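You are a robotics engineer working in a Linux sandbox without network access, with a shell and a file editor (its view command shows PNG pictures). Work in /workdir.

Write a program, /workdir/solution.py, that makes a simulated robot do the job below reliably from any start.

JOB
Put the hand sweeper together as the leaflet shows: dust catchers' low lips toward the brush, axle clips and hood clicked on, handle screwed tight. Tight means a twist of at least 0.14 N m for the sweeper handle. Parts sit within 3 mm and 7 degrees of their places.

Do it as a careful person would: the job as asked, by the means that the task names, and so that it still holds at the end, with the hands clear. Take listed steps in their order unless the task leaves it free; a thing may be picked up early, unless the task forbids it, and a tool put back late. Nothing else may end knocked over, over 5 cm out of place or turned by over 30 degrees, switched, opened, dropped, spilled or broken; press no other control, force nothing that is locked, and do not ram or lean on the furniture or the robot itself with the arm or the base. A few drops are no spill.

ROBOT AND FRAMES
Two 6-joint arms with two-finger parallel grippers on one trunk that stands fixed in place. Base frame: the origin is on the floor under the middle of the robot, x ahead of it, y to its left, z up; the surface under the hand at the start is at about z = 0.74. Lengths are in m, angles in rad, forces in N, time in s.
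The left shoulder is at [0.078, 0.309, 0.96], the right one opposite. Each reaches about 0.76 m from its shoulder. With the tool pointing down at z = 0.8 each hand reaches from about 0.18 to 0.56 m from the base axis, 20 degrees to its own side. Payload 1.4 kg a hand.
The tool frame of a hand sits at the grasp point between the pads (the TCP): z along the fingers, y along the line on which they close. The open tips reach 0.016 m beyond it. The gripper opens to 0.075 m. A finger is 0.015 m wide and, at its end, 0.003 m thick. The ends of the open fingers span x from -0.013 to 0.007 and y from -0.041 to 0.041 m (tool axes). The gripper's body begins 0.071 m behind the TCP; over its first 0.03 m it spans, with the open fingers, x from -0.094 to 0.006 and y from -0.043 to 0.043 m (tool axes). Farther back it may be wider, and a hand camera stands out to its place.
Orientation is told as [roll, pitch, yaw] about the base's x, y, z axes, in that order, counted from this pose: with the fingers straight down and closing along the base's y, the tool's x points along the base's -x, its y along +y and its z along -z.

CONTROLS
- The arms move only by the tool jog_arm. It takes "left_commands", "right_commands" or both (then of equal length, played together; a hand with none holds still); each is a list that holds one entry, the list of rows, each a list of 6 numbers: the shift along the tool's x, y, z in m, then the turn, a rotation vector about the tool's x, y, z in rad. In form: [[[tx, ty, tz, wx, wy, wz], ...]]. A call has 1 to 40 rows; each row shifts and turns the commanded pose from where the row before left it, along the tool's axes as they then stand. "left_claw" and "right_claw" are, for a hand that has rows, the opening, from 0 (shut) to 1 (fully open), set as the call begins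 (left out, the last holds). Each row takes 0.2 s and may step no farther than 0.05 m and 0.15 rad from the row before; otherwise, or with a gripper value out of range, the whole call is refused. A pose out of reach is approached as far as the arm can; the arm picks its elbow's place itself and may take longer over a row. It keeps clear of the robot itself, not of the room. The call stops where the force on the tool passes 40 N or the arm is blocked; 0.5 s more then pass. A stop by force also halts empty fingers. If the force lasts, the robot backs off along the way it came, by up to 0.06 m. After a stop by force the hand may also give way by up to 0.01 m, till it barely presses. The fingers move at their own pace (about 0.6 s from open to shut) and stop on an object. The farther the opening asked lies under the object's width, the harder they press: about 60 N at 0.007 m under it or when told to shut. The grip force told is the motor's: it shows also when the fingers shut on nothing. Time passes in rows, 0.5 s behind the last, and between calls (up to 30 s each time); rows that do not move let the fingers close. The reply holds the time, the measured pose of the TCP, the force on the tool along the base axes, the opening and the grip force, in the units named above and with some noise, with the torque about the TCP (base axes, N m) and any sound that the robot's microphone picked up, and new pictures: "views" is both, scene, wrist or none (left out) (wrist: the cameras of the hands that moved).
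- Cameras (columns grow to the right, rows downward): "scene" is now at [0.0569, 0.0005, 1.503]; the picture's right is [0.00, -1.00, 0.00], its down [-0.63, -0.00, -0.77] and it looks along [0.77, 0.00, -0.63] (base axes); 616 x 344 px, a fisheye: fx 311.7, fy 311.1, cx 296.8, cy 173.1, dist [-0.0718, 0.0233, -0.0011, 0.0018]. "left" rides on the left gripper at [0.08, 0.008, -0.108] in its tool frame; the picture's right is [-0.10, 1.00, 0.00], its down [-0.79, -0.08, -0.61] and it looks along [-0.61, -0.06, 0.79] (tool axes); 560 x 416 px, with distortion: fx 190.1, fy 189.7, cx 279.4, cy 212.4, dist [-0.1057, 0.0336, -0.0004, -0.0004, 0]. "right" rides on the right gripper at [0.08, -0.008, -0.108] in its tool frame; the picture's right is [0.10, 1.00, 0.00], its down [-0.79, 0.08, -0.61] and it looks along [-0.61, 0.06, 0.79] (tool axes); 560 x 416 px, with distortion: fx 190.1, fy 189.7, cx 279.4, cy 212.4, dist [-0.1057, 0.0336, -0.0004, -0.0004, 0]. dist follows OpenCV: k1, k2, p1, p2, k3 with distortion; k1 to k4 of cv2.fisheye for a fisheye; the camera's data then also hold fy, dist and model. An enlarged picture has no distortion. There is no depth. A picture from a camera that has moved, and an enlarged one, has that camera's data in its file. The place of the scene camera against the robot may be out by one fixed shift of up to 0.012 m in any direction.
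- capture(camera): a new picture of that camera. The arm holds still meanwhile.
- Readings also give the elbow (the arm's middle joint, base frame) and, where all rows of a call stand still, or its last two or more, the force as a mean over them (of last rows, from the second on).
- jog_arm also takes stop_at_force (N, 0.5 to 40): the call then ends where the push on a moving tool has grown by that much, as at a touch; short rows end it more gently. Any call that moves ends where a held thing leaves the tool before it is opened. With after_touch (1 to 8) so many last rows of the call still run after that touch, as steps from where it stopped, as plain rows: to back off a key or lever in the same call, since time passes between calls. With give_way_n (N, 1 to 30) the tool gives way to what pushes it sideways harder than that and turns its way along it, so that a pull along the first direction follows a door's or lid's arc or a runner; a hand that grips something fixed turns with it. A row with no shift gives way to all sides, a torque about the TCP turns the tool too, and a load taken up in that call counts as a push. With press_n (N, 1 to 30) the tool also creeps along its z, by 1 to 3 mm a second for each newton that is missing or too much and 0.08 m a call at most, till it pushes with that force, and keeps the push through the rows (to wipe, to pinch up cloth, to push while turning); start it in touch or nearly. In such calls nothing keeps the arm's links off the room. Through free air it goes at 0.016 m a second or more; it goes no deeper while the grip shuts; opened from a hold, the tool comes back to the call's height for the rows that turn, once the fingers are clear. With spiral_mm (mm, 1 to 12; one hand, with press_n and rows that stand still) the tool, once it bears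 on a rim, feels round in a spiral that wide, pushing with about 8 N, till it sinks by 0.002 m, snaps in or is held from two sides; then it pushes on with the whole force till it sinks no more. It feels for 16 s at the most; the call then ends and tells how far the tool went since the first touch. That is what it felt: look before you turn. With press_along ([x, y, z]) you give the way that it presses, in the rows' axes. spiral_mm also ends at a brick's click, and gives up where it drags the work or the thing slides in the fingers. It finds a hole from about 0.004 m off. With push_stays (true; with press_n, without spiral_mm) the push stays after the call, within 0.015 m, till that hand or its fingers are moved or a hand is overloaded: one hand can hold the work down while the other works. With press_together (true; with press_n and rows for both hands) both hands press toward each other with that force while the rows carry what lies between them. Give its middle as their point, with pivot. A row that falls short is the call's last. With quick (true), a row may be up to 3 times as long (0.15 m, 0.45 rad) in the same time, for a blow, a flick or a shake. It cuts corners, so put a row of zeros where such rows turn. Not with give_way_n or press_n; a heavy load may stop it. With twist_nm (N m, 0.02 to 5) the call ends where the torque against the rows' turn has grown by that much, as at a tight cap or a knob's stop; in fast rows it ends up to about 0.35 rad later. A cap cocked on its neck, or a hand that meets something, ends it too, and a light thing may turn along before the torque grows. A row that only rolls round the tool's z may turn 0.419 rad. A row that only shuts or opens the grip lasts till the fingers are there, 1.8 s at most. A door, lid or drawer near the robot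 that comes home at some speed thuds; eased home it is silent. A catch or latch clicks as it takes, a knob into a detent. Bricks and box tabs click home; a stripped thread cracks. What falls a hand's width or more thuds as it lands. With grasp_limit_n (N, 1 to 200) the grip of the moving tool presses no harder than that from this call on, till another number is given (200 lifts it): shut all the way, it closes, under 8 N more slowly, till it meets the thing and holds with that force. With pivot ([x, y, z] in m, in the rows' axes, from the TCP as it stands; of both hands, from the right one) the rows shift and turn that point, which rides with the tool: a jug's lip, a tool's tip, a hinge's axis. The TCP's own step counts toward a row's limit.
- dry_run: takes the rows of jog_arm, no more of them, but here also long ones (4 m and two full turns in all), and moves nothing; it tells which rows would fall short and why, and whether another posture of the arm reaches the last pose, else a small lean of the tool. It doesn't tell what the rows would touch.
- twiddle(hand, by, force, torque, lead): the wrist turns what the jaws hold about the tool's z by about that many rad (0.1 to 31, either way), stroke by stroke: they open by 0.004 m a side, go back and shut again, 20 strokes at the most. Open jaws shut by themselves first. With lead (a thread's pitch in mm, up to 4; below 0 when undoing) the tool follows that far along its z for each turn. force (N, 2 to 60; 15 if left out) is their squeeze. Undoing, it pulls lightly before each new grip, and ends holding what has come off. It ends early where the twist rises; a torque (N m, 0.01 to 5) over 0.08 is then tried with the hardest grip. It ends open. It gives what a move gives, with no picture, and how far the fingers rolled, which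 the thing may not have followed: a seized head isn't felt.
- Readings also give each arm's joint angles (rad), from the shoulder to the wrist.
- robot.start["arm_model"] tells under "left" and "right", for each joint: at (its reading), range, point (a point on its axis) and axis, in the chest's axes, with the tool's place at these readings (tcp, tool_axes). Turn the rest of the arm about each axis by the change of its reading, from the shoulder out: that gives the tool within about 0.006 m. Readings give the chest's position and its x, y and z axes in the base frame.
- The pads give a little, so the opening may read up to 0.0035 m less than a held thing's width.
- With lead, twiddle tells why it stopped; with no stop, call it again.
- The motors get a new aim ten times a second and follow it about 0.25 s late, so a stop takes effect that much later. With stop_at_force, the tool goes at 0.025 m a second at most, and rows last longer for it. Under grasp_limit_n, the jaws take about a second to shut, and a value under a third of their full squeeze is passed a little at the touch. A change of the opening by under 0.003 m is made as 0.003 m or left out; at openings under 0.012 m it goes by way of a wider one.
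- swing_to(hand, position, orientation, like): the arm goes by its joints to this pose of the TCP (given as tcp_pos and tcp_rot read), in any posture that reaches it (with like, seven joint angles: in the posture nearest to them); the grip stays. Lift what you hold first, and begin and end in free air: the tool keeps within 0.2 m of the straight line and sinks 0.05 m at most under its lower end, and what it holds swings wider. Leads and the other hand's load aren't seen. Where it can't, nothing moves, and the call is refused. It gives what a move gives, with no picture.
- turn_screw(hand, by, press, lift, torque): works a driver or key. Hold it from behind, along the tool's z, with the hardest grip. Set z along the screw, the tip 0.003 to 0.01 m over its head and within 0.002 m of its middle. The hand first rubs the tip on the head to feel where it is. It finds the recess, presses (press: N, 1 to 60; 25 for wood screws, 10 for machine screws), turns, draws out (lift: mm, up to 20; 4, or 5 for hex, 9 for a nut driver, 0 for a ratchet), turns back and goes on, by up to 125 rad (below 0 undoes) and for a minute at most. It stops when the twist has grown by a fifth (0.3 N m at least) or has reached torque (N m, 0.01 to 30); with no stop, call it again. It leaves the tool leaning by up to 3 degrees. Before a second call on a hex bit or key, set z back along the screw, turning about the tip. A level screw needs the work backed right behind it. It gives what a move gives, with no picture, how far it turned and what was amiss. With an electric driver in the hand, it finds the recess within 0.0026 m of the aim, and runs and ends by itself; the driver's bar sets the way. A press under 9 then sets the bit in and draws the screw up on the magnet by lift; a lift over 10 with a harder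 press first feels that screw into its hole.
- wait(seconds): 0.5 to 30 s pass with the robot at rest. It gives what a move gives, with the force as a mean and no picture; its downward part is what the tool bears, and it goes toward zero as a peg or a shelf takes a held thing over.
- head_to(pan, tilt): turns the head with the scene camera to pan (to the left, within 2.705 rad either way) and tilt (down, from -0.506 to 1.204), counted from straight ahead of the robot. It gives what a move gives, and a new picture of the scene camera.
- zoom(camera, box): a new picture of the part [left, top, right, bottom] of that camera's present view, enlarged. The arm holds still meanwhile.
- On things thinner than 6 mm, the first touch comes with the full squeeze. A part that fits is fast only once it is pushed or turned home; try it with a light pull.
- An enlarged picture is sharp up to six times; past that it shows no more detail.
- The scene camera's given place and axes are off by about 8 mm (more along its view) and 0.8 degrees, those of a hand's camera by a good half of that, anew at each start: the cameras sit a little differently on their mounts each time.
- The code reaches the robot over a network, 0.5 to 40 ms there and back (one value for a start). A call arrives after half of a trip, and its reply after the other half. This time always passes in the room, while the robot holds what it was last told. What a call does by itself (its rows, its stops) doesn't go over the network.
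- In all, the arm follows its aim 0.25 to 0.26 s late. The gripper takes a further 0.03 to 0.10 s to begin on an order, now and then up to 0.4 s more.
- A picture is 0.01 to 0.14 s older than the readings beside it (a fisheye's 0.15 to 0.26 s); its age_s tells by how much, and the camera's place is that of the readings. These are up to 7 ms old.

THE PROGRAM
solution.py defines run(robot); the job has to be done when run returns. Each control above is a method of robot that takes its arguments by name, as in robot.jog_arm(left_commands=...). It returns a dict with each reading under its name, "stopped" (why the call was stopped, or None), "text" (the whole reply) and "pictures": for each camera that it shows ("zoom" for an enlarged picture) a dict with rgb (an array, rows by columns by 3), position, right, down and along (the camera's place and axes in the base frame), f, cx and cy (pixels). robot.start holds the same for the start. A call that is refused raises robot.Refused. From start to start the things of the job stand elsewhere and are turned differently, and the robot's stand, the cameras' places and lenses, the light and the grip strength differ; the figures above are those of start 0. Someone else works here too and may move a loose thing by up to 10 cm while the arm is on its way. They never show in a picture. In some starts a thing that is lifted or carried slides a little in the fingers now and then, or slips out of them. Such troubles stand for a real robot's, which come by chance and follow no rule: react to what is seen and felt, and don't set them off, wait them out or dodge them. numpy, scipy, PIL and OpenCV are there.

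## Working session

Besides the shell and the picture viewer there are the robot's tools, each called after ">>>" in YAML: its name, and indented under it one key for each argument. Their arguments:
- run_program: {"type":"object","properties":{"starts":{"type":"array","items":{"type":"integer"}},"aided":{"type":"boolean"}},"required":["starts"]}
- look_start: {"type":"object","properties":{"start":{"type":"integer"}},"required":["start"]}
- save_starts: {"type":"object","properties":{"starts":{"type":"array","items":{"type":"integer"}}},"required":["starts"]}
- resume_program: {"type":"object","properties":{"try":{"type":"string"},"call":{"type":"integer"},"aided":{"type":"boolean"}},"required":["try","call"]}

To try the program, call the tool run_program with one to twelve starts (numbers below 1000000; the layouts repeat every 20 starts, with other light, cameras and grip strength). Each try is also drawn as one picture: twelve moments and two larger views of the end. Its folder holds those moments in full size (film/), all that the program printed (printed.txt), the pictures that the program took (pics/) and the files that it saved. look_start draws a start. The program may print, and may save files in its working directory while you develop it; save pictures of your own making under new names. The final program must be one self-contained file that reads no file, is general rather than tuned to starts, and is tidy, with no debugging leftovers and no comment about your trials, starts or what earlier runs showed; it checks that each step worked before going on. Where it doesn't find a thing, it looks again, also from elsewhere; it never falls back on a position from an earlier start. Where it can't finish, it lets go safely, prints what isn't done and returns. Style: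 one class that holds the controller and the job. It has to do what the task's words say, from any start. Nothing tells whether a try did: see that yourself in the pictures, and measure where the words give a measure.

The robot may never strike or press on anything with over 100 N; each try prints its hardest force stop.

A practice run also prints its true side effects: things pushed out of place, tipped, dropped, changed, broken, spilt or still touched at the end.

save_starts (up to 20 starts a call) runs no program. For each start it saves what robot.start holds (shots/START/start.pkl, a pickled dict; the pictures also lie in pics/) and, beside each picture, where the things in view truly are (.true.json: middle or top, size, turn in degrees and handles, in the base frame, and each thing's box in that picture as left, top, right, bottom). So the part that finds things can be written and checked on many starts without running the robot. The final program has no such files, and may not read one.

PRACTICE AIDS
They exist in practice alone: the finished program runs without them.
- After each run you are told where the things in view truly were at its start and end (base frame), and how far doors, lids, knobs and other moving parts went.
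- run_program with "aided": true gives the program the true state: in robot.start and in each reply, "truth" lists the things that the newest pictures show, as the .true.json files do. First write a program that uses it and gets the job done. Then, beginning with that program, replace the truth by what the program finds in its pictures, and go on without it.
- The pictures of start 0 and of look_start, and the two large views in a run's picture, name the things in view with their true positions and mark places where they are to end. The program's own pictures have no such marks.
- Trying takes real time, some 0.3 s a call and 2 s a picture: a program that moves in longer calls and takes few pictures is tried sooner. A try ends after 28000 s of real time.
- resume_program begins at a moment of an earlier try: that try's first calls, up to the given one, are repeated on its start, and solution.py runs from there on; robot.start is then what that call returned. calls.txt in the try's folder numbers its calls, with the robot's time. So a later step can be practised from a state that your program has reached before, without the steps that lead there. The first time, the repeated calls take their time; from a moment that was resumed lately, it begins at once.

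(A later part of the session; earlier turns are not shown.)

```bash
cd /workdir && wc -l src/*.py dev/*.py && cat src/a_geom.py
```

```text
   177 src/a_geom.py
   288 src/b_model.py
   351 src/c_vision.py
   776 src/d_job.py
    61 dev/base.py
    48 dev/bundle.py
    29 dev/cams.py
    48 dev/ctl.py
    11 dev/draw.py
    25 dev/e1.py
    36 dev/e2.py
    35 dev/e3.py
    22 dev/e4.py
     8 dev/env.py
   188 dev/harness.py
    60 dev/hbundle.py
     8 dev/mont.py
    36 dev/off.py
    69 dev/pmodel.py
    14 dev/rect.py
    27 dev/shapefit.py
     6 dev/sub.py
     2 dev/t1.py
     7 dev/t2.py
    41 dev/t3.py
    21 dev/t4.py
    21 dev/t5.py
    16 dev/tiletest.py
     6 dev/tr2.py
     6 dev/trace.py
    12 dev/why.py
    13 dev/x1.py
  2468 total
import collections
import functools
import itertools
import math
from types import SimpleNamespace

import cv2
import numpy as np
from scipy.spatial.transform import Rotation

X, Y, Z = np.eye(3)


# ---------------------------------------------------------------- rigid motions

def turn(vector):
    """Rotation matrix of a rotation vector given in degrees."""
    return Rotation.from_rotvec(np.array(vector, float), degrees=True).as_matrix()


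def turn_of(matrix):
    """Rotation vector, in degrees, of a rotation matrix or a pose."""
    return Rotation.from_matrix(matrix[:3, :3]).as_rotvec(degrees=True)


def pose(place=(0, 0, 0), axes=np.eye(3)):
    result = np.eye(4)
    result[:3, :3], result[:3, 3] = axes, place
    return result


def inverse(a):
    return pose(-a[:3, :3].T @ a[:3, 3], a[:3, :3].T)


def carry(a, points):
    return np.asarray(points, float) @ a[:3, :3].T + a[:3, 3]


def shifted(a, shift):
    return pose(a[:3, 3] + shift, a[:3, :3])


def turned(a, vector, about=None):
    """Pose a, turned by a rotation vector about a point (its own origin if none)."""
    about = a[:3, 3] if about is None else np.asarray(about, float)
    return pose(about, turn(vector)) @ pose(-about) @ a


def screw(six):
    return pose(six[:3], turn(six[3:]))


def screw_of(a):
    return np.r_[a[:3, 3], turn_of(a)]


def gap(a, b):
    """Shift and turn, along the common axes, that take pose a to pose b."""
    return np.r_[b[:3, 3] - a[:3, 3], turn_of(b[:3, :3] @ a[:3, :3].T)]


def unit(v):
    v = np.asarray(v, float)
    return v / (np.linalg.norm(v, axis=-1, keepdims=True) + 1e-12)


def norm(v):
    return float(np.linalg.norm(v))


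# ---------------------------------------------------------------- shapes

WOOD, GREY, YELLOW, BLUE, WHITE, RED, BLACK, STEEL, TABLE, OLIVE, UNKNOWN = range(11)
PAINTS = np.array([[170, 140, 100], [98, 103, 112], [210, 175, 45], [55, 92, 145],
                   [180, 180, 176], [170, 50, 50], [36, 36, 38], [135, 135, 135],
                   [105, 125, 145], [110, 90, 40], [90, 90, 90]], float)
VIVID = (YELLOW, BLUE)
# How the paints look, in light and in shade, once the board is brought to its own colour.
PALETTE = [(WOOD, (170, 140, 100)), (WOOD, (90, 70, 48)), (WHITE, (110, 113, 92)), (WHITE, (190, 195, 160)),
           (YELLOW, (85, 58, 12)), (YELLOW, (200, 158, 50)), (RED, (90, 28, 14)), (RED, (170, 75, 60)),
           (RED, (205, 135, 122)), (TABLE, (134, 152, 143)), (TABLE, (80, 94, 92)), (BLUE, (35, 42, 60)),
           (BLUE, (55, 85, 115)), (BLACK, (30, 26, 22)), (BLACK, (42, 42, 36)), (GREY, (88, 90, 86))]


def loft(lower, upper, paint, round_=False, drawn=True):
    """A convex solid between two rings of points. Only drawn solids give edges to fit."""
    lower, upper = np.array(lower, float), np.array(upper, float)
    count = len(lower)
    corners = np.r_[lower, upper]
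    low2, up2 = np.roll(lower, -1, 0), np.roll(upper, -1, 0)
    normals = unit(np.r_[np.cross(up2 - lower, upper - low2),
                         [np.cross(lower, low2).sum(0), np.cross(upper, up2).sum(0)]])
    anchors = np.r_[(lower + low2 + upper + up2) / 4, [lower.mean(0), upper.mean(0)]]
    normals *= np.sign(((anchors - corners.mean(0)) * normals).sum(1))[:, None]
    sides = normals[:count]
    caps = [np.tile(normals[count + i], (count, 1)) for i in (0, 1)]
    edges = np.concatenate([np.stack([lower, low2, sides, caps[0]], 1),
                            np.stack([upper, up2, sides, caps[1]], 1),
                            np.stack([lower, upper, sides, np.roll(sides, 1, 0)], 1)])
    smooth = np.r_[np.zeros(2 * count, bool), np.full(count, round_)]
    keep = slice(None) if drawn else slice(0)
    return SimpleNamespace(planes=np.c_[normals, (normals * anchors).sum(1)], corners=corners,
                           edges=edges[keep], smooth=smooth[keep], paint=paint)


def box(xs, ys, zs, paint, drawn=True):
    ring = [(xs[0], ys[0]), (xs[1], ys[0]), (xs[1], ys[1]), (xs[0], ys[1])]
    return loft(*[[(x, y, z) for x, y in ring] for z in zs], paint, drawn=drawn)


def prism(outline, ys, paint):
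    """An outline of (x, z) points, drawn out along y."""
    return loft(*[[(x, y, z) for x, z in outline] for y in ys], paint)


def rod(axis, through, ends, radii, paint, sides=24, drawn=True, rims=(True, True)):
    """A cylinder or cone along axis 0, 1 or 2. rims tells which of its ends show as edges."""
    angles = (np.arange(sides) + 0.5) * 2 * np.pi / sides
    rings = [np.roll(np.c_[np.full(sides, end), r * np.cos(angles), r * np.sin(angles)], axis, 1)
             + through for end, r in zip(ends, np.broadcast_to(radii, 2))]
    solid = loft(*rings, paint, round_=True)
    keep = np.repeat([*rims, True], sides) & drawn
    solid.edges, solid.smooth = solid.edges[keep], solid.smooth[keep]
    return solid


def around(middle, half):
    return middle - half, middle + half


def shape(solids):
    """Solids packed into arrays for ray casting."""
    most = max(len(s.planes) for s in solids)
    dots = np.concatenate([np.linspace(a, b, int(norm(b - a) / 10) + 2) for s in solids for a, b in s.edges[:, :2]]
                          + [s.corners for s in solids])
    return SimpleNamespace(
        dots=dots[np.unique(np.rint(dots / 3), axis=0, return_index=True)[1]],
        planes=np.array([np.r_[s.planes, np.tile(s.planes[-1], (most - len(s.planes), 1))]
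                         for s in solids], np.float32),
        low=np.array([s.corners.min(0) for s in solids], np.float32),
        high=np.array([s.corners.max(0) for s in solids], np.float32),
        middle=(dots.min(0) + dots.max(0)) / 2, hulls=[s.corners for s in solids],
        edges=np.concatenate([s.edges for s in solids]),
        smooth=np.concatenate([s.smooth for s in solids]),
        paints=np.array([s.paint for s in solids]))


def cast(bodies, origin, rays):
    """Depth, surface normal, paint and body number where rays first meet (shape, pose) bodies."""
    depth, normal = np.full(len(rays), 1e5), np.tile(Z, (len(rays), 1))
    paint, owner = np.full(len(rays), TABLE), np.full(len(rays), -1)
    for number, (form, place) in enumerate(bodies):
        start = carry(inverse(place), origin).astype(np.float32)
        ways = (rays @ place[:3, :3] + 1e-9).astype(np.float32)
        a, b = (form.low.min(0) - start) / ways, (form.high.max(0) - start) / ways
        near = np.flatnonzero(np.minimum(a, b).max(1).clip(0) <= np.maximum(a, b).min(1))
        enter, leave = np.float32(0), np.float32(1e5)
        for k in range(3):
            a = (form.low[:, k] - start[k]) / ways[near, k, None]
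            b = (form.high[:, k] - start[k]) / ways[near, k, None]
            enter, leave = np.maximum(enter, np.minimum(a, b)), np.minimum(leave, np.maximum(a, b))
        ray, solid = np.nonzero(enter <= leave)
        ray = near[ray]
        slope = np.einsum('pkc,pc->pk', form.planes[solid, :, :3], ways[ray])
        reach = (form.planes[:, :, 3] - form.planes[:, :, :3] @ start)[solid] / (slope + 1e-12)
        entries = np.where(slope < 0, reach, -1e9)
        face, first = entries.argmax(1), entries.max(1)
        hit = (first <= np.where(slope >= 0, reach, 1e9).min(1)) & (first > 0) & (first < depth[ray])
        order = np.flatnonzero(hit)
        order = order[np.argsort(-first[order])]
        ray, solid = ray[order], solid[order]
        depth[ray], paint[ray], owner[ray] = first[order], form.paints[solid], number
        normal[ray] = form.planes[solid, face[order], :3] @ place[:3, :3].T
    return depth, normal, paint, owner
```

```bash
cd /workdir && cat src/b_model.py
```

```text
def clearance(bodies, points, radii, far=12.0):
    """The least room between balls and (shape, pose) bodies, told up to far."""
    least = far
    for form, place in bodies:
        local, reach = carry(inverse(place), points), far + radii[:, None]
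        near = np.flatnonzero(((local > form.low.min(0) - reach) & (local < form.high.max(0) + reach)).all(1))
        local = local[near]
        outside = np.maximum(form.low - local[:, None], local[:, None] - form.high).clip(0)
        apart = np.linalg.norm(outside, axis=2)
        point, solid = np.nonzero(apart < reach[near])
        if len(point):
            planes = form.planes[solid]
            depth = (np.einsum('pkc,pc->pk', planes[:, :, :3], local[point]) - planes[:, :, 3]).max(1)
            room = np.where(depth > 0, np.maximum(depth, apart[point, solid]), depth)
            least = min(least, float((room - radii[near[point]]).min()))
    return least


# ---------------------------------------------------------------- the kit (mm)
# The board's axes are the working frame: x away from the robot, y to its left, z up from its top.

SIDES = (1, -1)
ORIGIN = (0, 0, 0)
BOARD_HALF = np.array([160, 410])
TABLE_TOP = -9
NEST = (40, 0, 0)
AXLE_HEIGHT = 20.5
WHEEL_STANDS = [(-110.5, y, AXLE_HEIGHT) for y in (90, 30, -30, -90)]
ROLLER_STAND = (-120.5, -265.3, 20.2)
COMB_STANDS = [(-55.1, -265.4, 2), (-15.1, -265.4, 2)]
HANDLE_STAND = (125, -365, 4)
SEARCHED = (200, 500)


def board_shape():
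    solids = [box((-160, 160), (-410, 410), (TABLE_TOP, 0), WOOD),
              box((-159, 159), (-409, 409), (-40, -0.5), WOOD, drawn=False),
              box((-260, 420), (-600, 700), (-40, TABLE_TOP), TABLE, drawn=False),
              box((-68, -2.2), around(-265.4, 85.2), (0, 9.7), WOOD),
              box(around(HANDLE_STAND[0], 20.1), around(HANDLE_STAND[1], 20.1), (0, 15.7), WOOD)]
    cradles = [(stand, 7.5, 13.6) for stand in WHEEL_STANDS] + [(ROLLER_STAND, 76, 82.2)]
    for s in SIDES:
        for t in SIDES:
            solids += [box((NEST[0] + t * 76.9, NEST[0] + t * 86.3), (s * 85.3, s * 106.7), (0, 9.7), WOOD),
                       box((NEST[0] + t * 51.4, NEST[0] + t * 72.8), (s * 110.7, s * 120.2), (0, 9.7), WOOD),
                       box(around(60 + t * 25, 11.7), (-245 + s * 45.4, -245 + s * 66), (0, 7.3), WOOD)]
        for (x, y, _), inner, outer in cradles:
            ys = (y + s * inner, y + s * outer)
            solids.append(box(around(x, 9.7), ys, (0, 17.5), WOOD))
            solids += [box((x + t * 4.5, x + t * 9.7), ys, (17.5, 22.6), WOOD) for t in SIDES]
    return shape(solids)


def frame_shape():
    solids = []
    for s in SIDES:
        solids += [box((s * 72.1, s * 76), (-110, 110), (0, 28), GREY),
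                   box((s * 30, s * 72.1), (-76, 76), (0, 4), GREY),
                   box((-72.1, 72.1), (s * 107, s * 110), (0, 28), GREY)]
        for ys, notches in (((s * 76, s * 86.1), (-36, 0, 36)), ((s * 102, s * 107), (-36, 36))):
            solids.append(box((-72.1, 72.1), ys, (0, 17.7), GREY))
            starts = [(-72.1, -72.1)] + [(x + 3.4, x + 5) for x in notches]
            ends = [(x - 3.4, x - 5) for x in notches] + [(72.1, 72.1)]
            for (a, a_top), (b, b_top) in zip(starts, ends):
                solids.append(prism([(a, 17.7), (b, 17.7), (b, 26), (b_top, 28), (a_top, 28), (a, 26)], ys, GREY))
        for t in SIDES:
            peg, ys = (t * 58, s * 81, 0), (s * 71, s * 76)
            solids += [rod(2, peg, (28, 31.8), 2.4, GREY, 12), rod(2, peg, (31.8, 34.6), (2.4, 1.2), GREY, 12),
                       box(around(t * 25, 4.55), ys, (0, 16), GREY)]
            cheek = ((4.55, 16), (1.8, 16), (1.8, 26), (2.9, 28), (4.55, 28))
            solids += [prism([(t * 25 + u * x, z) for x, z in cheek], ys, GREY) for u in SIDES]
    return shape(solids)


def wheel_shape():
    return shape([rod(1, ORIGIN, (-4, 4), 20, BLACK), rod(1, ORIGIN, (-6.6, 6.6), 14.6, WHITE),
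                  rod(1, ORIGIN, (-12.3, 12.3), 3, STEEL, 12)]
                 + [rod(1, ORIGIN, (s * 4, s * 6), (20, 18), BLACK) for s in SIDES])


def roller_shape():
    return shape([rod(1, ORIGIN, (-50, 50), 18.5, BLACK, rims=(False, False)),
                  rod(1, ORIGIN, (-68, 68), 8.1, YELLOW), rod(1, ORIGIN, (-74.9, 74.9), 7.3, BLACK),
                  rod(1, ORIGIN, (-83.6, 83.6), 3, STEEL, 12)]
                 + [rod(1, ORIGIN, (s * 68, s * 69.7), (8.1, 7.35), YELLOW) for s in SIDES]
                 + [rod(1, ORIGIN, (s * 83.6, s * 84.8), (3, 2), STEEL, 12) for s in SIDES])


def clip_shape():
    return shape([box((-68.1, 68.1), (-4.9, 4.9), (0, 5.8), YELLOW),
                  box((-15.8, 15.8), (-2.7, 2.7), (5.8, 24.6), YELLOW)]
                 + [box(around(x, 2.3), (-4, 4), (-3, 0), YELLOW) for x in (-36, 0, 36)]
                 + [rod(2, (s * 58, 0, 0), (-0.02, 5.82), 2.8, BLACK, 12) for s in SIDES])


def comb_shape():
    return shape([box((-1.45, 1.45), (-75.5, 75.5), (8, 17.9), BLUE),
                  box((-1.45, 1.45), (-15.8, 15.8), (17.9, 35.9), BLUE),
                  box((-1, 1), (-70, 70), (0, 8), UNKNOWN, drawn=False)]
                 + [box((-1.45, 1.45), (s * 70, s * 75.4), (0, 8), BLUE) for s in SIDES])


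def catcher_shape():
    """Its low lip is at +x."""
    return shape([box((-20.35, 20.35), (-74.9, 74.9), (0, 2), WHITE),
                  box((-20.35, -18), (-74.9, 74.9), (2, 22), WHITE),
                  box((18, 20.35), (-74.9, 74.9), (2, 6.7), WHITE),
                  box((-17.4, 12), (-2.3, 2.3), (2, 45.9), WHITE)]
                 + [box((-18, 18), (s * 72.6, s * 74.9), (2, 22), WHITE) for s in SIDES])


def hood_shape():
    rings = [[(x, y, z), (-x, y, z), (-x, -y, z), (x, -y, z)] for x, y, z in ((79.4, 113.9, 0.5), (78.4, 112.3, 36.8))]
    return shape([loft(*rings, RED), rod(2, ORIGIN, (36.8, 56.5), 13.8, BLACK, rims=(True, False)),
                  rod(2, ORIGIN, (56.5, 56.6), 13.8, STEEL), rod(2, ORIGIN, (56.6, 56.65), 7.2, BLACK)])


def handle_shape():
    """From the tip of its thread upward."""
    profile = [((0, 2), (3.3, 4.8), BLACK, (True, False)), ((2, 12), 4.8, BLACK, (False, False)),
               ((12, 23), 11, STEEL, (True, False)), ((23, 27.5), (11, 8), STEEL, (False, False)),
               ((27.5, 53), 8, STEEL, (False, False)), ((53, 56), (12.2, 13.2), BLACK, (True, False)),
               ((56, 128), 13.2, BLACK, (False, False)), ((128, 133), (13.2, 9.6), BLACK, (False, True))]
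    return shape([rod(2, ORIGIN, ends, radii, paint, rims=rims) for ends, radii, paint, rims in profile])


# ---------------------------------------------------------------- hands and arms

DOWN = np.diag([-1.0, 1.0, -1.0])
PAD = np.array([-2.0, 0.0, 10.0])
FINGER_FRONT = 6.5
FINGER_CUTS = np.array([(16, -6.8, 2.45), (-11.5, -26.5, 7.35), (-38, -43, 18.4), (-60, -93, 27.4)])  # z, back, thick
FRICTION = np.array([7.5, 11.0, 8.5, 6.5, 5.5, 5.0]) / 1000
BACKLASH = 0.004
STIFFNESS = np.array([80.0, 80.0, 80.0, 10.0, 10.0, 10.0])
SIDEWAYS = np.array([True, False, False, False, True, True])
JOINT_LOW = np.array([-2.5, -1.5, 0.2, -1.27, -1.5, -2.04])
JOINT_HIGH = np.array([2.5, 2.0, 2.75, 1.76, 1.5, 2.04])


@functools.lru_cache(maxsize=64)
def hand_shape(opening):
    solids = [box((-94, 10), (-46, 46), (-101, -62), UNKNOWN, drawn=False),
              rod(2, (-44.5, 0, 0), (-270, -101), 42, UNKNOWN, 12, drawn=False),
              box((-15, 85), (-14, 14), (-142, -116), UNKNOWN, drawn=False),
              box((72, 110), (-24, 24), (-138, -109), UNKNOWN, drawn=False)]
    for s in SIDES:
        inner = s * (opening / 2 + 0.23)
        rings = [[(FINGER_FRONT, inner, z), (FINGER_FRONT, inner + s * thick, z),
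                  (back, inner + s * thick, z), (back, inner, z)] for z, back, thick in FINGER_CUTS]
        solids += [loft(a, b, BLACK) for a, b in zip(rings, rings[1:])]
        solids.append(box((-94, 10), (inner - s * 3, inner + s * 28), (-72, -52), UNKNOWN, drawn=False))
    return shape(solids)


@functools.lru_cache(maxsize=None)
def hand_balls(opening):
    """Centres and radii of balls that cover the hand, in the tool's axes."""
    balls = [(88, 0, -118, 28)] + [(x, 0, -128, 11) for x in range(0, 80, 15)]
    balls += [(-44.5, 0, z, 44) for z in range(-125, -280, -30)]
    balls += [(x, y, z, 11) for x in np.linspace(-87, 0, 7) for y in np.linspace(-38, 38, 6) for z in (-72, -95)]
    for z in (16, 14, 11, 8, 4, 0, -5, -11, -18, -25, -32, -39, -46, -53, -60, -68):
        back, thick = (np.interp(-z, -FINGER_CUTS[:, 0], FINGER_CUTS[:, k]) for k in (1, 2))
        balls += [(x, s * (opening / 2 + out), z, max(-z - 5, 0) / 15) for s in SIDES for out in (0, thick)
                  for x in np.linspace(back, FINGER_FRONT, 4 + int(-back / 12))]
    balls = np.array(balls, float)
    return balls[:, :3], balls[:, 3]


TIPS = hand_balls(0)[0][:, 2] > 5
JAW_PLAY = 13


def first_joint(side):
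    return np.array([60.0, 300.0 if side == 'left' else -300.0, 960.0])


def joints_of(side, tool):
    """The six joint angles for a tool pose in the base frame, and how far the arm stretches for it."""
    x, y, z = tool[:3, :3].T
    wrist = tool[:3, 3] - 166.1 * z - 44.5 * x - first_joint(side)
    swing = math.atan2(wrist[1], wrist[0])
    out = np.array([math.cos(swing), math.sin(swing), 0])
    pitch = math.atan2(z @ out, z[2]) % math.tau
    far, high = wrist @ out - 20 - 74 * math.sin(pitch), wrist[2] - 74 * math.cos(pitch)
    stretch = math.hypot(far, high)
    elbow = math.acos(max(-1, min(0.975, (stretch ** 2 - 264 ** 2 - 252.2 ** 2) / (2 * 264 * 252.2))))
    shoulder = math.atan2(far, high) - math.atan2(252.2 * math.sin(elbow), 264 + 252.2 * math.cos(elbow))
    hinge = Z * math.sin(pitch) - out * math.cos(pitch)
    aside = math.asin(max(-1, min(1, z[1] * out[0] - z[0] * out[1])))
    return np.array([swing, shoulder, elbow, pitch - shoulder - elbow, aside,
                     math.atan2(-y @ hinge, -x @ hinge)]), stretch


def tool_of(side, joints):
    a = np.degrees(joints)
    links = ((first_joint(side), Z), (20 * X, Y), (264 * Z, Y), (252.2 * Z, Y), (74 * Z, -X), (166.1 * Z, -Z))
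    turns = turn([axis * angle for (_, axis), angle in zip(links, a)])
    tool = np.eye(4)
    for (offset, _), axes in zip(links, turns):
        tool = tool @ pose(offset, axes)
    return tool @ pose(44.5 * X)


def give(side, joints, point, push):
    """How far the aim must lie beyond the springy joints for a point of the tool to push upward (N)."""
    tool = tool_of(side, joints) @ pose(point)
    rates = np.array([gap(tool, tool_of(side, joints + nudge) @ pose(point)) for nudge in np.eye(6) * 1e-5]) * 1e5
    return push * rates[:, 2] / 1000 / STIFFNESS


# ---------------------------------------------------------------- kinds of parts

PITCHES = (-20, -10, 0, 10, 20, 30, 40, 48)
HALF_TURN = pose(axes=turn(180 * Z))


def grasps(deepest, closing, approach, width, final=False, cost=0.0, pitches=PITCHES, liked=15):
    """Ways to hold a part, each a tool pose in its axes, with the fingertips reaching as far as deepest."""
    found = []
    for y in (closing, -closing):
        for pitch in pitches:
            axes = np.array([np.cross(y, approach), y, approach]).T @ turn(-pitch * Y)
            beyond = max((np.array([x, 0, FINGER_CUTS[0, 0]]) - PAD) @ axes.T @ approach
                         for x in (FINGER_FRONT, FINGER_CUTS[0, 1]))
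            found.append(SimpleNamespace(tool=pose(deepest - axes @ PAD - beyond * approach, axes), width=width,
                                         way=approach, final=final, cost=cost + ((pitch - liked) / 25) ** 2))
    return found


def kind(name, form, paints, lies, holds, goals, period=180, spin=None, lean=(3, 3), entry=10, drop=0,
         clicks=False, leaning=(), weight=0.0):
    """A kind of part.

    lies are its resting poses on a flat top, period the yaw after which it looks the same, and spin the axis
    that it is round about. goals are its places in the frame. It first meets the frame at entry above them,
    and is let go at drop above them.
    """
    flat, leaning = lies[:2] if len(lies) > 2 else lies[:1], list(leaning)
    twins = [pose(axes=turn(yaw * Z)) for yaw in range(0, 360, 15 if spin == 2 else period)]
    return SimpleNamespace(**locals())


def lying(height, axis=Z, angle=0):
    return pose((0, 0, height), turn(axis * angle))


WHEEL = kind('wheel', wheel_shape(), [BLACK], [lying(20), lying(11.5, X, 70)],
             grasps((0, 0, 5), Y, -Z, 13.2, final=True, pitches=(0, 10, 20, 30)),
             [pose((x, y, AXLE_HEIGHT)) for y in (94, -94) for x in (36, -36)],
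             spin=1, entry=28, drop=3.5)
ROLLER = kind('brush roller', roller_shape(), [BLACK], [lying(18.5)],
              grasps((0, 0, -8), X, -Z, 37, final=True, liked=10),
              [pose((0, 0, AXLE_HEIGHT))], spin=1, entry=15, weight=0.3)
CLIP = kind('axle clip', clip_shape(), [YELLOW], [lying(5.2, X, 96.5), lying(5.2, X, -96.5), lying(7.3)],
            grasps((0, 0, 9), Y, -Z, 5.4, final=True)
            + [hold for s in SIDES for t in SIDES for hold in grasps((t * 48, s * 3.4, 2.9), Z, s * Y, 5.8)]
            + [hold for s in SIDES for hold in grasps((0, s * 2.2, 15), X, s * Y, 31.6, cost=2)],
            [pose((0, y, 28)) for y in (81, -81)], lean=(14, 3), entry=10, clicks=True,
            leaning=[lying(5, X, roll) for roll in (62, -62)])
CATCHER = kind('dust catcher', catcher_shape(), [WHITE], [lying(0)],
               grasps((-2.7, 0, 29), Y, -Z, 4.6, final=True)
               + grasps((-2.7, 0, 29), X, -Z, 29.4, final=True, cost=3),
               [pose((51, 0, 4), turn(180 * Z)), pose((-51, 0, 4))], period=360, lean=(3, 12), entry=31)
COMB = kind('brush comb', comb_shape(), [BLUE], [shifted(lying(1.5, Y, 90), -18 * X), lying(0)],
            grasps((0, 0, 21), Y, -Z, 31.6, final=True) + grasps((0, 0, 21), X, -Z, 2.9, final=True, cost=3),
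            [pose((x, 0, 16)) for x in (25, -25)], entry=18)
HOOD = kind('hood', hood_shape(), [RED], [lying(0)],
            [hold for yaw in range(0, 180, 30) for hold in
             grasps((0, 0, 39), turn(yaw * Z) @ Y, -Z, 28, final=True, cost=min(yaw, 180 - yaw) / 30)],
            [pose((0, 0, 22))], entry=10, clicks=True, weight=2.1)
HANDLE = kind('handle', handle_shape(), [BLACK], [lying(11, X, 86)],
              [SimpleNamespace(tool=pose(72 * Z, axes) @ pose((5, 0, -2)), width=26.8, way=axes[:, 2], final=True,
                               cost=((tilt - 55) / 20) ** 2)
               for tilt in (45, 55, 65) for axes in [turn(-tilt * Y) @ DOWN]],
              [pose((0, 0, 65.8))], period=360, spin=2, entry=13, drop=7.3, weight=1.0)
LEAFLET = (WHEEL, ROLLER, CLIP, CATCHER, COMB, HOOD, HANDLE)


def upright(sort, place, up=Z):
    """The same pose of a round part, rolled so that its z is as near to up as can be."""
    if sort.spin != 1 or abs(place[:3, 1] @ up) > 0.99:
        return place
    y = place[:3, 1]
    x = unit(np.cross(y, up))
    return pose(place[:3, 3], np.array([x, y, np.cross(x, y)]).T)
```

```bash
cd /workdir && cat src/c_vision.py
```

```text
# ---------------------------------------------------------------- pictures

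FACET = 4.5


def view_of(picture):
    """A picture with its lens and the camera's pose as the robot reports it."""
    axes = np.array([picture['right'], picture['down'], picture['along']], float).T
    told = pose(np.array(picture['position']) * 1000, Rotation.from_matrix(axes).as_matrix())
    rgb = np.asarray(picture['rgb'], np.float32)
    return SimpleNamespace(
        rgb=rgb, size=np.array(rgb.shape[1::-1]), told=told, pose=told,
        focal=np.array([picture['f'], picture.get('fy', picture['f'])]),
        centre=np.array([picture['cx'], picture['cy']]),
        model=picture.get('model'), dist=picture.get('dist'), hidden_by=[])


def to_pixels(view, local):
    """Pixels of points given in the camera's axes."""
    flat = local[..., :2] / np.maximum(local[..., 2:], 1e-3)
    r2, k = (flat ** 2).sum(-1, keepdims=True), view.dist
    if view.model == 'fisheye':
        r = np.sqrt(r2) + 1e-9
        t = np.arctan(r)
        flat = flat * t / r * (1 + k[0] * t ** 2 + k[1] * t ** 4 + k[2] * t ** 6 + k[3] * t ** 8)
    elif view.model:
        mixed = 2 * flat[..., :1] * flat[..., 1:] * [k[2], k[3]] + (r2 + 2 * flat ** 2) * [k[3], k[2]]
        flat = flat * (1 + k[0] * r2 + k[1] * r2 ** 2 + k[4] * r2 ** 3) + mixed
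    return flat * view.focal + view.centre


def pixels_of(view, points):
    return to_pixels(view, carry(inverse(view.pose), points))


def inside(view, pixels, margin=3):
    return ((pixels >= margin) & (pixels <= view.size - 1 - margin)).all(-1)


def colours_at(image, pixels):
    flat = pixels.reshape(-1, 2).astype(np.float32)
    count = len(flat)
    flat = np.resize(flat, (count // 1024 + 1, 1024, 2))
    found = cv2.remap(image, flat, None, cv2.INTER_LINEAR, borderMode=cv2.BORDER_REPLICATE)
    return found.reshape(-1, image.shape[2])[:count].reshape(pixels.shape[:-1] + (image.shape[2],))


def colour_changes(paint, normal):
    """Two changes of colour to expect between pairs of surfaces, as shares of their brightness.

    The first holds in even light. The second tells vivid paints from others by hue, whatever the light,
    and lets steel gleam before whatever lies beyond the board.
    """
    plain = PAINTS[paint]
    shaded = plain * (0.58 + 0.42 * normal[..., 2:])
    even = by_hue = shaded[1] - shaded[0]
    for own, sign in ((0, -1), (1, 1)):
        other, vivid = unit(plain[1 - own]), np.isin(paint[own], VIVID)[:, None]
        hue = plain[own] - (plain[own] * other).sum(1, keepdims=True) * other
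        by_hue = np.where(vivid, sign * 1.5 * hue, by_hue)
        even = np.where(vivid & (paint[0] == paint[1])[:, None], 0.6 * even, even)
    shiny = (paint == STEEL) & (paint[::-1] == TABLE)
    by_hue = np.where(shiny.any(0)[:, None], np.where(shiny[1], 1, -1)[:, None] * (1.3 * PAINTS[STEEL] - PAINTS[TABLE]), by_hue)
    return np.stack([even, by_hue], 1) / (np.linalg.norm(shaded.sum(0), axis=1) / 2 + 40)[:, None, None]


def edge_samples(view, bodies, others, spacing=5.0, most=1500):
    """Points on the visible edges of bodies, with the change of colour expected across each."""
    eye, found = view.pose[:3, 3], []
    for form, place in bodies:
        a, b = carry(place, form.edges[:, 0]), carry(place, form.edges[:, 1])
        front = np.einsum('ekc,ec->ek', form.edges[:, 2:] @ place[:3, :3].T, eye - a) > 0
        wanted = np.where(form.smooth, front[:, 0] != front[:, 1], front.any(1))
        counts = np.linalg.norm(np.cross(unit(a - eye), unit(b - eye)), axis=1) * view.focal[0] / spacing
        counts = (counts + np.arange(len(a)) * 0.618 % 1).astype(int) * wanted
        edge = np.repeat(np.arange(len(a)), counts)
        share = (np.arange(len(edge)) - (np.cumsum(counts) - counts)[edge] + 0.5) / counts[edge]
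        found.append(np.c_[a[edge] + share[:, None] * (b - a)[edge], unit(b - a)[edge],
                           np.where(form.smooth[edge], FACET, 0.5)])
    found = np.concatenate(found)
    local = carry(inverse(view.pose), found[:, :3])
    found = found[(local[:, 2] > 0.4 * np.linalg.norm(local, axis=1)) & inside(view, to_pixels(view, local))]
    if len(found) > 3 * most:
        found = found[np.linspace(0, len(found) - 1, 3 * most).astype(int)]
    points, along = found[:, :3], found[:, 3:6]
    distance, sight = np.linalg.norm(points - eye, axis=1), unit(points - eye)
    aside = unit(np.cross(sight, along)) / view.focal[0]
    count = len(points)
    depth, normal, paint, _ = cast(list(bodies) + list(others), eye,
                                   unit(np.concatenate([sight + k * aside for k in (-0.1, 0.1, -1.5, 1.5)])))
    depth, paint, normal = depth.reshape(4, count), paint.reshape(4, count), normal.reshape(4, count, 3)
    change, beyond = colour_changes(paint[:2], normal[:2]), colour_changes(paint[2:], normal[2:])
    contrast = np.linalg.norm(change, axis=2).max(1)
    wide = (beyond * unit(change)).sum(2).max(1) > 0.6 * contrast
    good = ((np.abs(depth[:2].min(0) - distance) < found[:, 6] + distance / view.focal[0]) & (contrast > 0.12)
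            & wide & (paint != UNKNOWN).all(0))
    pixels = pixels_of(view, points[good])
    tangent = unit(pixels_of(view, points[good] + 0.01 * along[good]) - pixels)
    across = tangent[:, ::-1] * [1, -1]
    across *= np.sign((across * (pixels_of(view, points[good] + aside[good]) - pixels)).sum(1))[:, None]
    return SimpleNamespace(points=points[good], pixels=pixels, across=across, change=unit(change[good]),
                           weight=np.minimum(contrast[good] / 0.4, 1))


def edge_candidates(view, samples, reach, blur=0.8):
    """Offsets and strengths of the picture's edges along each sample's normal."""
    steps = np.arange(-reach - 1, reach + 1.01, 0.5)
    along = samples.across[:, ::-1] * [1, -1]
    line = samples.pixels[:, None] + steps[:, None] * samples.across[:, None]
    image = cv2.GaussianBlur(view.rgb, (0, 0), blur)
    colours = sum(colours_at(image, line + k * along[:, None]) for k in (-1.5, 0, 1.5)) / 3
    slope = np.einsum('nsc,nkc->nsk', colours[:, 2:] - colours[:, :-2], samples.change).max(2)
    left, mid, right = slope[:, :-2], slope[:, 1:-1], slope[:, 2:]
    relative = mid / (np.linalg.norm(colours[:, 2:-2], axis=2) + 40) * blur
    strength = np.where((mid > left) & (mid >= right) & (relative > 0.015),
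                        relative / (np.abs(relative) + 0.06), 0)
    offset = steps[2:-2] + 0.25 * np.clip((left - right) / np.minimum(left - 2 * mid + right, -1e-6), -1, 1)
    best = np.argsort(-strength, axis=1)[:, :6]
    return np.take_along_axis(offset, best, 1), np.take_along_axis(strength, best, 1)


def pixel_motion(view, points, pivot):
    """How the pixels of points move with a small shift and turn along the axes of pivot."""
    base, columns = pixels_of(view, points), []
    for k in range(6):
        nudge = pivot @ screw(np.eye(6)[k] * 0.01) @ inverse(pivot)
        columns.append((pixels_of(view, carry(nudge, points)) - base) / 0.01)
    return np.stack(columns, -1)


def moved(bodies, motion):
    return [(form, motion @ place) for form, place in bodies]


def rough_fit(view, bodies, others, pivot, spread, guesses=3):
    """Rigid motions of bodies, within spread, that lay their edges roughly on the picture's."""
    samples = edge_samples(view, bodies, others, 6.0)
    if len(samples.points) < 15:
        return [np.eye(4)]
    some = np.linspace(0, len(samples.points) - 1, min(len(samples.points), 350)).astype(int)
    motion = pixel_motion(view, samples.points[some], pivot) * spread
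    flat = motion.reshape(-1, 6)
    sizes, ways = np.linalg.eigh(flat.T @ flat / len(some))
    sizes = np.sqrt(np.maximum(sizes, 1e-6))
    change = unit(samples.change[some].sum(1))
    wanted = (samples.across[some, :, None] * change[:, None]).reshape(-1, 6).astype(np.float32)
    chance = np.random.default_rng(0)
    found, width = np.zeros((1, 6)), np.ones(6)
    for blur, count, keep in ((5, 4000, 30), (3.5, 2000, 20), (2.2, 1500, 12), (1.4, 1200, 12)):
        image = cv2.GaussianBlur(view.rgb, (0, 0), blur)
        scale = blur / 8 / (np.linalg.norm(image, axis=2, keepdims=True) + 40)
        slopes = np.dstack([cv2.Sobel(image, -1, 1, 0), cv2.Sobel(image, -1, 0, 1)]) * scale
        trials = np.r_[found, found[np.arange(count) % len(found)]
                       + (chance.normal(size=(count, 6)) * width) @ ways.T]
        at = np.rint(samples.pixels[some] + (trials @ flat.T).reshape(len(trials), -1, 2)).astype(int)
        at = np.clip(at, 0, view.size - 1)
        slope = np.einsum('knc,nc->kn', slopes[at[..., 1], at[..., 0]], wanted)
        score = (slope / (np.abs(slope) + 0.04)) @ samples.weight[some] / samples.weight[some].sum()
        order, found = np.argsort(0.002 * (trials ** 2).sum(1) - score), []
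        for trial in trials[order[:400]]:
            if len(found) < keep and all(norm((trial - other) @ ways * sizes) > blur for other in found):
                found.append(trial)
        found, width = np.array(found), np.minimum(0.7, 0.5 * blur / sizes)
    return [pivot @ screw(trial * spread) @ inverse(pivot) for trial in found[:guesses]]


def match(candidates, expected, width):
    """The likeliest edge for each sample, as its offset and a weight."""
    offset, strength = candidates
    worth = strength / (1 + ((offset - expected[:, None]) / width) ** 2) ** 2
    best = worth.argmax(1)[:, None]
    return np.take_along_axis(offset, best, 1)[:, 0], np.take_along_axis(worth, best, 1)[:, 0]


def fine_fit(views, bodies, others, pivot, spread, motion=np.eye(4), reaches=(6, 3), spacing=4.0):
    """The rigid motion of bodies that lays their edges on those of the pictures.

    spread is how far they may be from where they are given, along and about the axes of pivot.
    The result tells the motion, the share of the edges that were found, and the covariance that is left.
    """
    result = SimpleNamespace(motion=motion, share=0.0, count=0, doubt=np.diag(np.square(spread)))
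    prior = np.diag(1 / np.square(spread))
    for reach in reaches:
        rows, weights, offsets, strengths = [], [], [], []
        for view in views:
            samples = edge_samples(view, moved(bodies, motion), others + view.hidden_by, spacing)
            if len(samples.points):
                rows.append(np.einsum('nck,nc->nk', pixel_motion(view, samples.points, motion @ pivot),
                                      samples.across))
                offset, strength = edge_candidates(view, samples, reach)
                offsets.append(offset)
                strengths.append(strength)
                weights.append(samples.weight)
        if sum(map(len, rows)) < 8:
            return result
        rows, weights = np.concatenate(rows), np.concatenate(weights)
        candidates = np.concatenate(offsets), np.concatenate(strengths)
        so_far, step = screw_of(inverse(pivot) @ motion @ pivot), np.zeros(6)
        for width in np.geomspace(reach, 0.9, 9):
            offset, worth = match(candidates, rows @ step, width)
            weighted = rows.T * worth * weights / (1 + width)
            step = np.linalg.solve(weighted @ rows + prior, weighted @ offset - prior @ so_far)
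        motion = screw(screw_of(motion @ pivot @ screw(step) @ inverse(pivot)))
        near = (np.abs(candidates[0] - (rows @ step)[:, None]) < 1.2) & (candidates[1] > 0.3)
        result = SimpleNamespace(motion=motion, share=near.any(1) @ weights / weights.sum(), count=len(rows),
                                 doubt=np.linalg.inv(weighted @ rows + prior))
    return result


def wide_fit(view, bodies, others, pivot, spread):
    """The best fit from several rough guesses."""
    guesses = [np.eye(4)] + rough_fit(view, bodies, others + view.hidden_by, pivot, spread)
    best = max((fine_fit([view], bodies, others, pivot, spread, guess, (6,), 7.0) for guess in guesses),
               key=lambda fit: fit.share)
    return fine_fit([view], bodies, others, pivot, spread, best.motion, (5, 3))


def rays_of(view, pixels):
    """Directions, over the board, in which a camera sees these pixels."""
    flat = (pixels - view.centre) / view.focal
    for _ in range(12 if view.model else 0):
        flat = flat + (pixels - to_pixels(view, np.c_[flat, np.ones(len(flat))])) / view.focal
    return unit(np.c_[flat, np.ones(len(flat))]) @ view.pose[:3, :3].T


def tint(rgb):
    """Colour coordinates in which shade counts for little."""
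    red, green, blue = np.moveaxis(np.log(np.asarray(rgb, float) + 8), -1, 0)
    return np.stack([1.5 * (red - green), blue - green, 0.3 * green], -1)


def paint_map(view, bodies, step):
    """For every step-th pixel: the paint seen there, and the place, paint and body that are expected."""
    grid = np.stack(np.meshgrid(*[np.arange(0, size, step) for size in view.size]), -1)
    rays = rays_of(view, grid.reshape(-1, 2))
    depth, normal, paint, owner = cast(bodies + view.hidden_by, view.pose[:3, 3], rays)
    colours = cv2.GaussianBlur(view.rgb, (0, 0), 0.8)[::step, ::step].reshape(-1, 3)
    wood = (paint == WOOD) & (normal[:, 2] > 0.9)
    if wood.sum() > 200:
        colours = colours * PAINTS[WOOD] / np.median(colours[wood], axis=0)
    apart = np.linalg.norm(tint(colours)[:, None] - tint([rgb for _, rgb in PALETTE]), axis=2)
    size = grid.shape[:2]
    return SimpleNamespace(seen=np.array([paint for paint, _ in PALETTE])[apart.argmin(1)].reshape(size),
                           places=(view.pose[:3, 3] + depth[:, None] * rays).reshape(size + (3,)),
                           expected=paint.reshape(size), hidden=(owner >= len(bodies)).reshape(size))


def silhouette(view, form, place, step):
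    """A body's outline, filled, at every step-th pixel, and where its upper left corner lies."""
    hulls = [cv2.convexHull((pixels_of(view, carry(place, corners)) / step).astype(np.float32))[:, 0]
             for corners in form.hulls]
    corner = np.floor(np.concatenate(hulls).min(0)) - 1
    image = np.zeros(np.clip(np.concatenate(hulls).max(0) - corner + 3, 1, 600).astype(int)[::-1], np.uint8)
    for hull in hulls:
        cv2.fillConvexPoly(image, np.rint((hull - corner) * 16).astype(np.int32), 1, shift=4)
    return image.astype(np.float32), corner


def sightings(view, kind, bodies, step=3):
    """Poses, the likeliest first, in which a part of this kind would explain paint that bodies don't."""
    paints = paint_map(view, bodies, step)
    explained = cv2.dilate(np.isin(paints.expected, kind.paints).astype(np.uint8), np.ones((3, 3))) > 0
    open_ = ~explained & ~paints.hidden
    mask = np.isin(paints.seen, kind.paints) & open_ & (np.abs(paints.places[..., :2]) < SEARCHED).all(2)
    mask = cv2.morphologyEx(mask.astype(np.uint8), cv2.MORPH_OPEN, np.ones((2, 2)))
    votes = np.where(mask > 0, 1, np.where(open_, -0.7, 0)).astype(np.float32)
    count, blobs = cv2.connectedComponents(cv2.dilate(mask, np.ones((5, 5))))
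    sizes = np.bincount(blobs[mask > 0], minlength=count)
    eye, found = view.pose[:3, 3], []
    for blob in np.argsort(-sizes)[:4]:
        if sizes[blob] < 12:
            break
        chosen = (blobs == blob) & (mask > 0)
        rows, columns = np.nonzero(chosen)
        middle = np.median(paints.places[chosen], axis=0)
        floor = max(middle[2], 0)
        for lie in kind.lies + kind.leaning:
            for yaw in range(0, kind.period, 6):
                place = shifted(turned(lie, Z * yaw), [*middle[:2], floor])
                image, corner = silhouette(view, kind.form, place, step)
                high, wide = image.shape
                if image.sum() < 4:
                    continue
                window = np.pad(votes, ((high, high), (wide, wide)))[rows.min():rows.max() + 2 * high,
                                                                     columns.min():columns.max() + 2 * wide]
                _, score, _, at = cv2.minMaxLoc(cv2.matchTemplate(window, image, cv2.TM_CCORR))
                slide = (np.array(at) + [columns.min() - wide, rows.min() - high] - corner) * step
                ray = rays_of(view, pixels_of(view, place[None, :3, 3]) + slide)[0]
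                place[:3, 3] = eye + ray * (place[2, 3] - eye[2]) / min(ray[2], -0.05)
                found.append((score / math.sqrt(image.sum()), score / image.sum(), place))
    return [place for _, cover, place in sorted(found, key=lambda item: -item[0]) if cover > 0.25]


def rested(view, form, place, bodies):
    """A pose slid along the line of sight till the body lies on the others."""
    up = view.pose[:3, 3] - place[:3, 3]
    up /= up[2]
    place = shifted(place, up * (TABLE_TOP - carry(place, form.dots)[:, 2].min()))
    for _ in range(45):
        if clearance(bodies, carry(place, form.dots), np.zeros(len(form.dots)), 1) > -2.5:
            break
        place = shifted(place, 2 * up)
    return place


def weighed(fit, place, bonus=0.0):
    fit.pose, fit.worth = fit.motion @ place, (fit.share + bonus) * min(fit.count, 400) ** 0.2
    return fit


def fit_part(view, kind, place, bodies, shift, tilt):
    """A part's pose in a picture, from a guess that may be out by shift mm and, about its own axes, tilt degrees."""
    spread = np.r_[np.broadcast_to(shift, 3), np.broadcast_to(tilt, 3)].astype(float)
    if kind.spin is not None:
        spread[3 + kind.spin] = 0.01
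    return weighed(wide_fit(view, [(kind.form, place)], bodies, place, spread), place)


def laid_flat(view, kind, place):
    """The pose, on the same line of sight, in which a part would lie flat on the board or the table."""
    place = upright(kind, place)
    lie = max(kind.lies, key=lambda lie: lie[2, :3] @ place[2, :3])
    (a, b), (c, d) = place[:2, :3] @ lie[:2, :3].T
    middle, eye = carry(place, kind.form.middle), view.pose[:3, 3]
    lie = turned(lie, Z * math.degrees(math.atan2(c - b, a + d)))
    height = carry(lie, kind.form.middle)[2] + TABLE_TOP * (np.abs(middle[:2]) > BOARD_HALF).any()
    return shifted(lie, eye + (middle - eye) * (height - eye[2]) / (middle[2] - eye[2]) - carry(lie, kind.form.middle))


def fit_loose(view, kind, place, bodies, spread):
    """The best fit of a loose part: lying flat, which is likelier, or leaning on something."""
    fits, tried = [fit_part(view, kind, place, bodies, spread, (*kind.lean, spread))], []
    for flat in (laid_flat(view, kind, guess) for guess in (fits[0].pose, place)):
        if all(norm(gap(flat, other)) > 2 for other in tried):
            tried.append(flat)
            fit = wide_fit(view, [(kind.form, flat)], bodies, pose(flat[:3, 3]), [spread, spread, .4, .7, .7, spread])
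            dots = carry(fit.motion @ flat, kind.form.dots)
            fits.append(weighed(fit, flat, 0.07 if clearance(bodies, dots, np.zeros(len(dots)), 1) > -2 else -0.1))
    return max(fits, key=lambda fit: fit.worth)


def spot(view, kind, bodies):
    """The best fit of a part of this kind that is in the picture and not among bodies, or None."""
    tried, fits = [], []
    for place in sightings(view, kind, bodies)[:60]:
        if len(tried) < 6 and all(norm(gap(place, b)[:3]) > 12 or norm(gap(place, b)[3:]) > 14 for b in tried):
            tried.append(place)
            fits.append(fit_loose(view, kind, rested(view, kind.form, place, bodies), bodies, 3.5))
    for fit in sorted(fits, key=lambda fit: -fit.worth)[:2]:
        fits.append(fit_loose(view, kind, fit.pose, bodies, 3))
    return max(fits, key=lambda fit: fit.worth, default=None)
```

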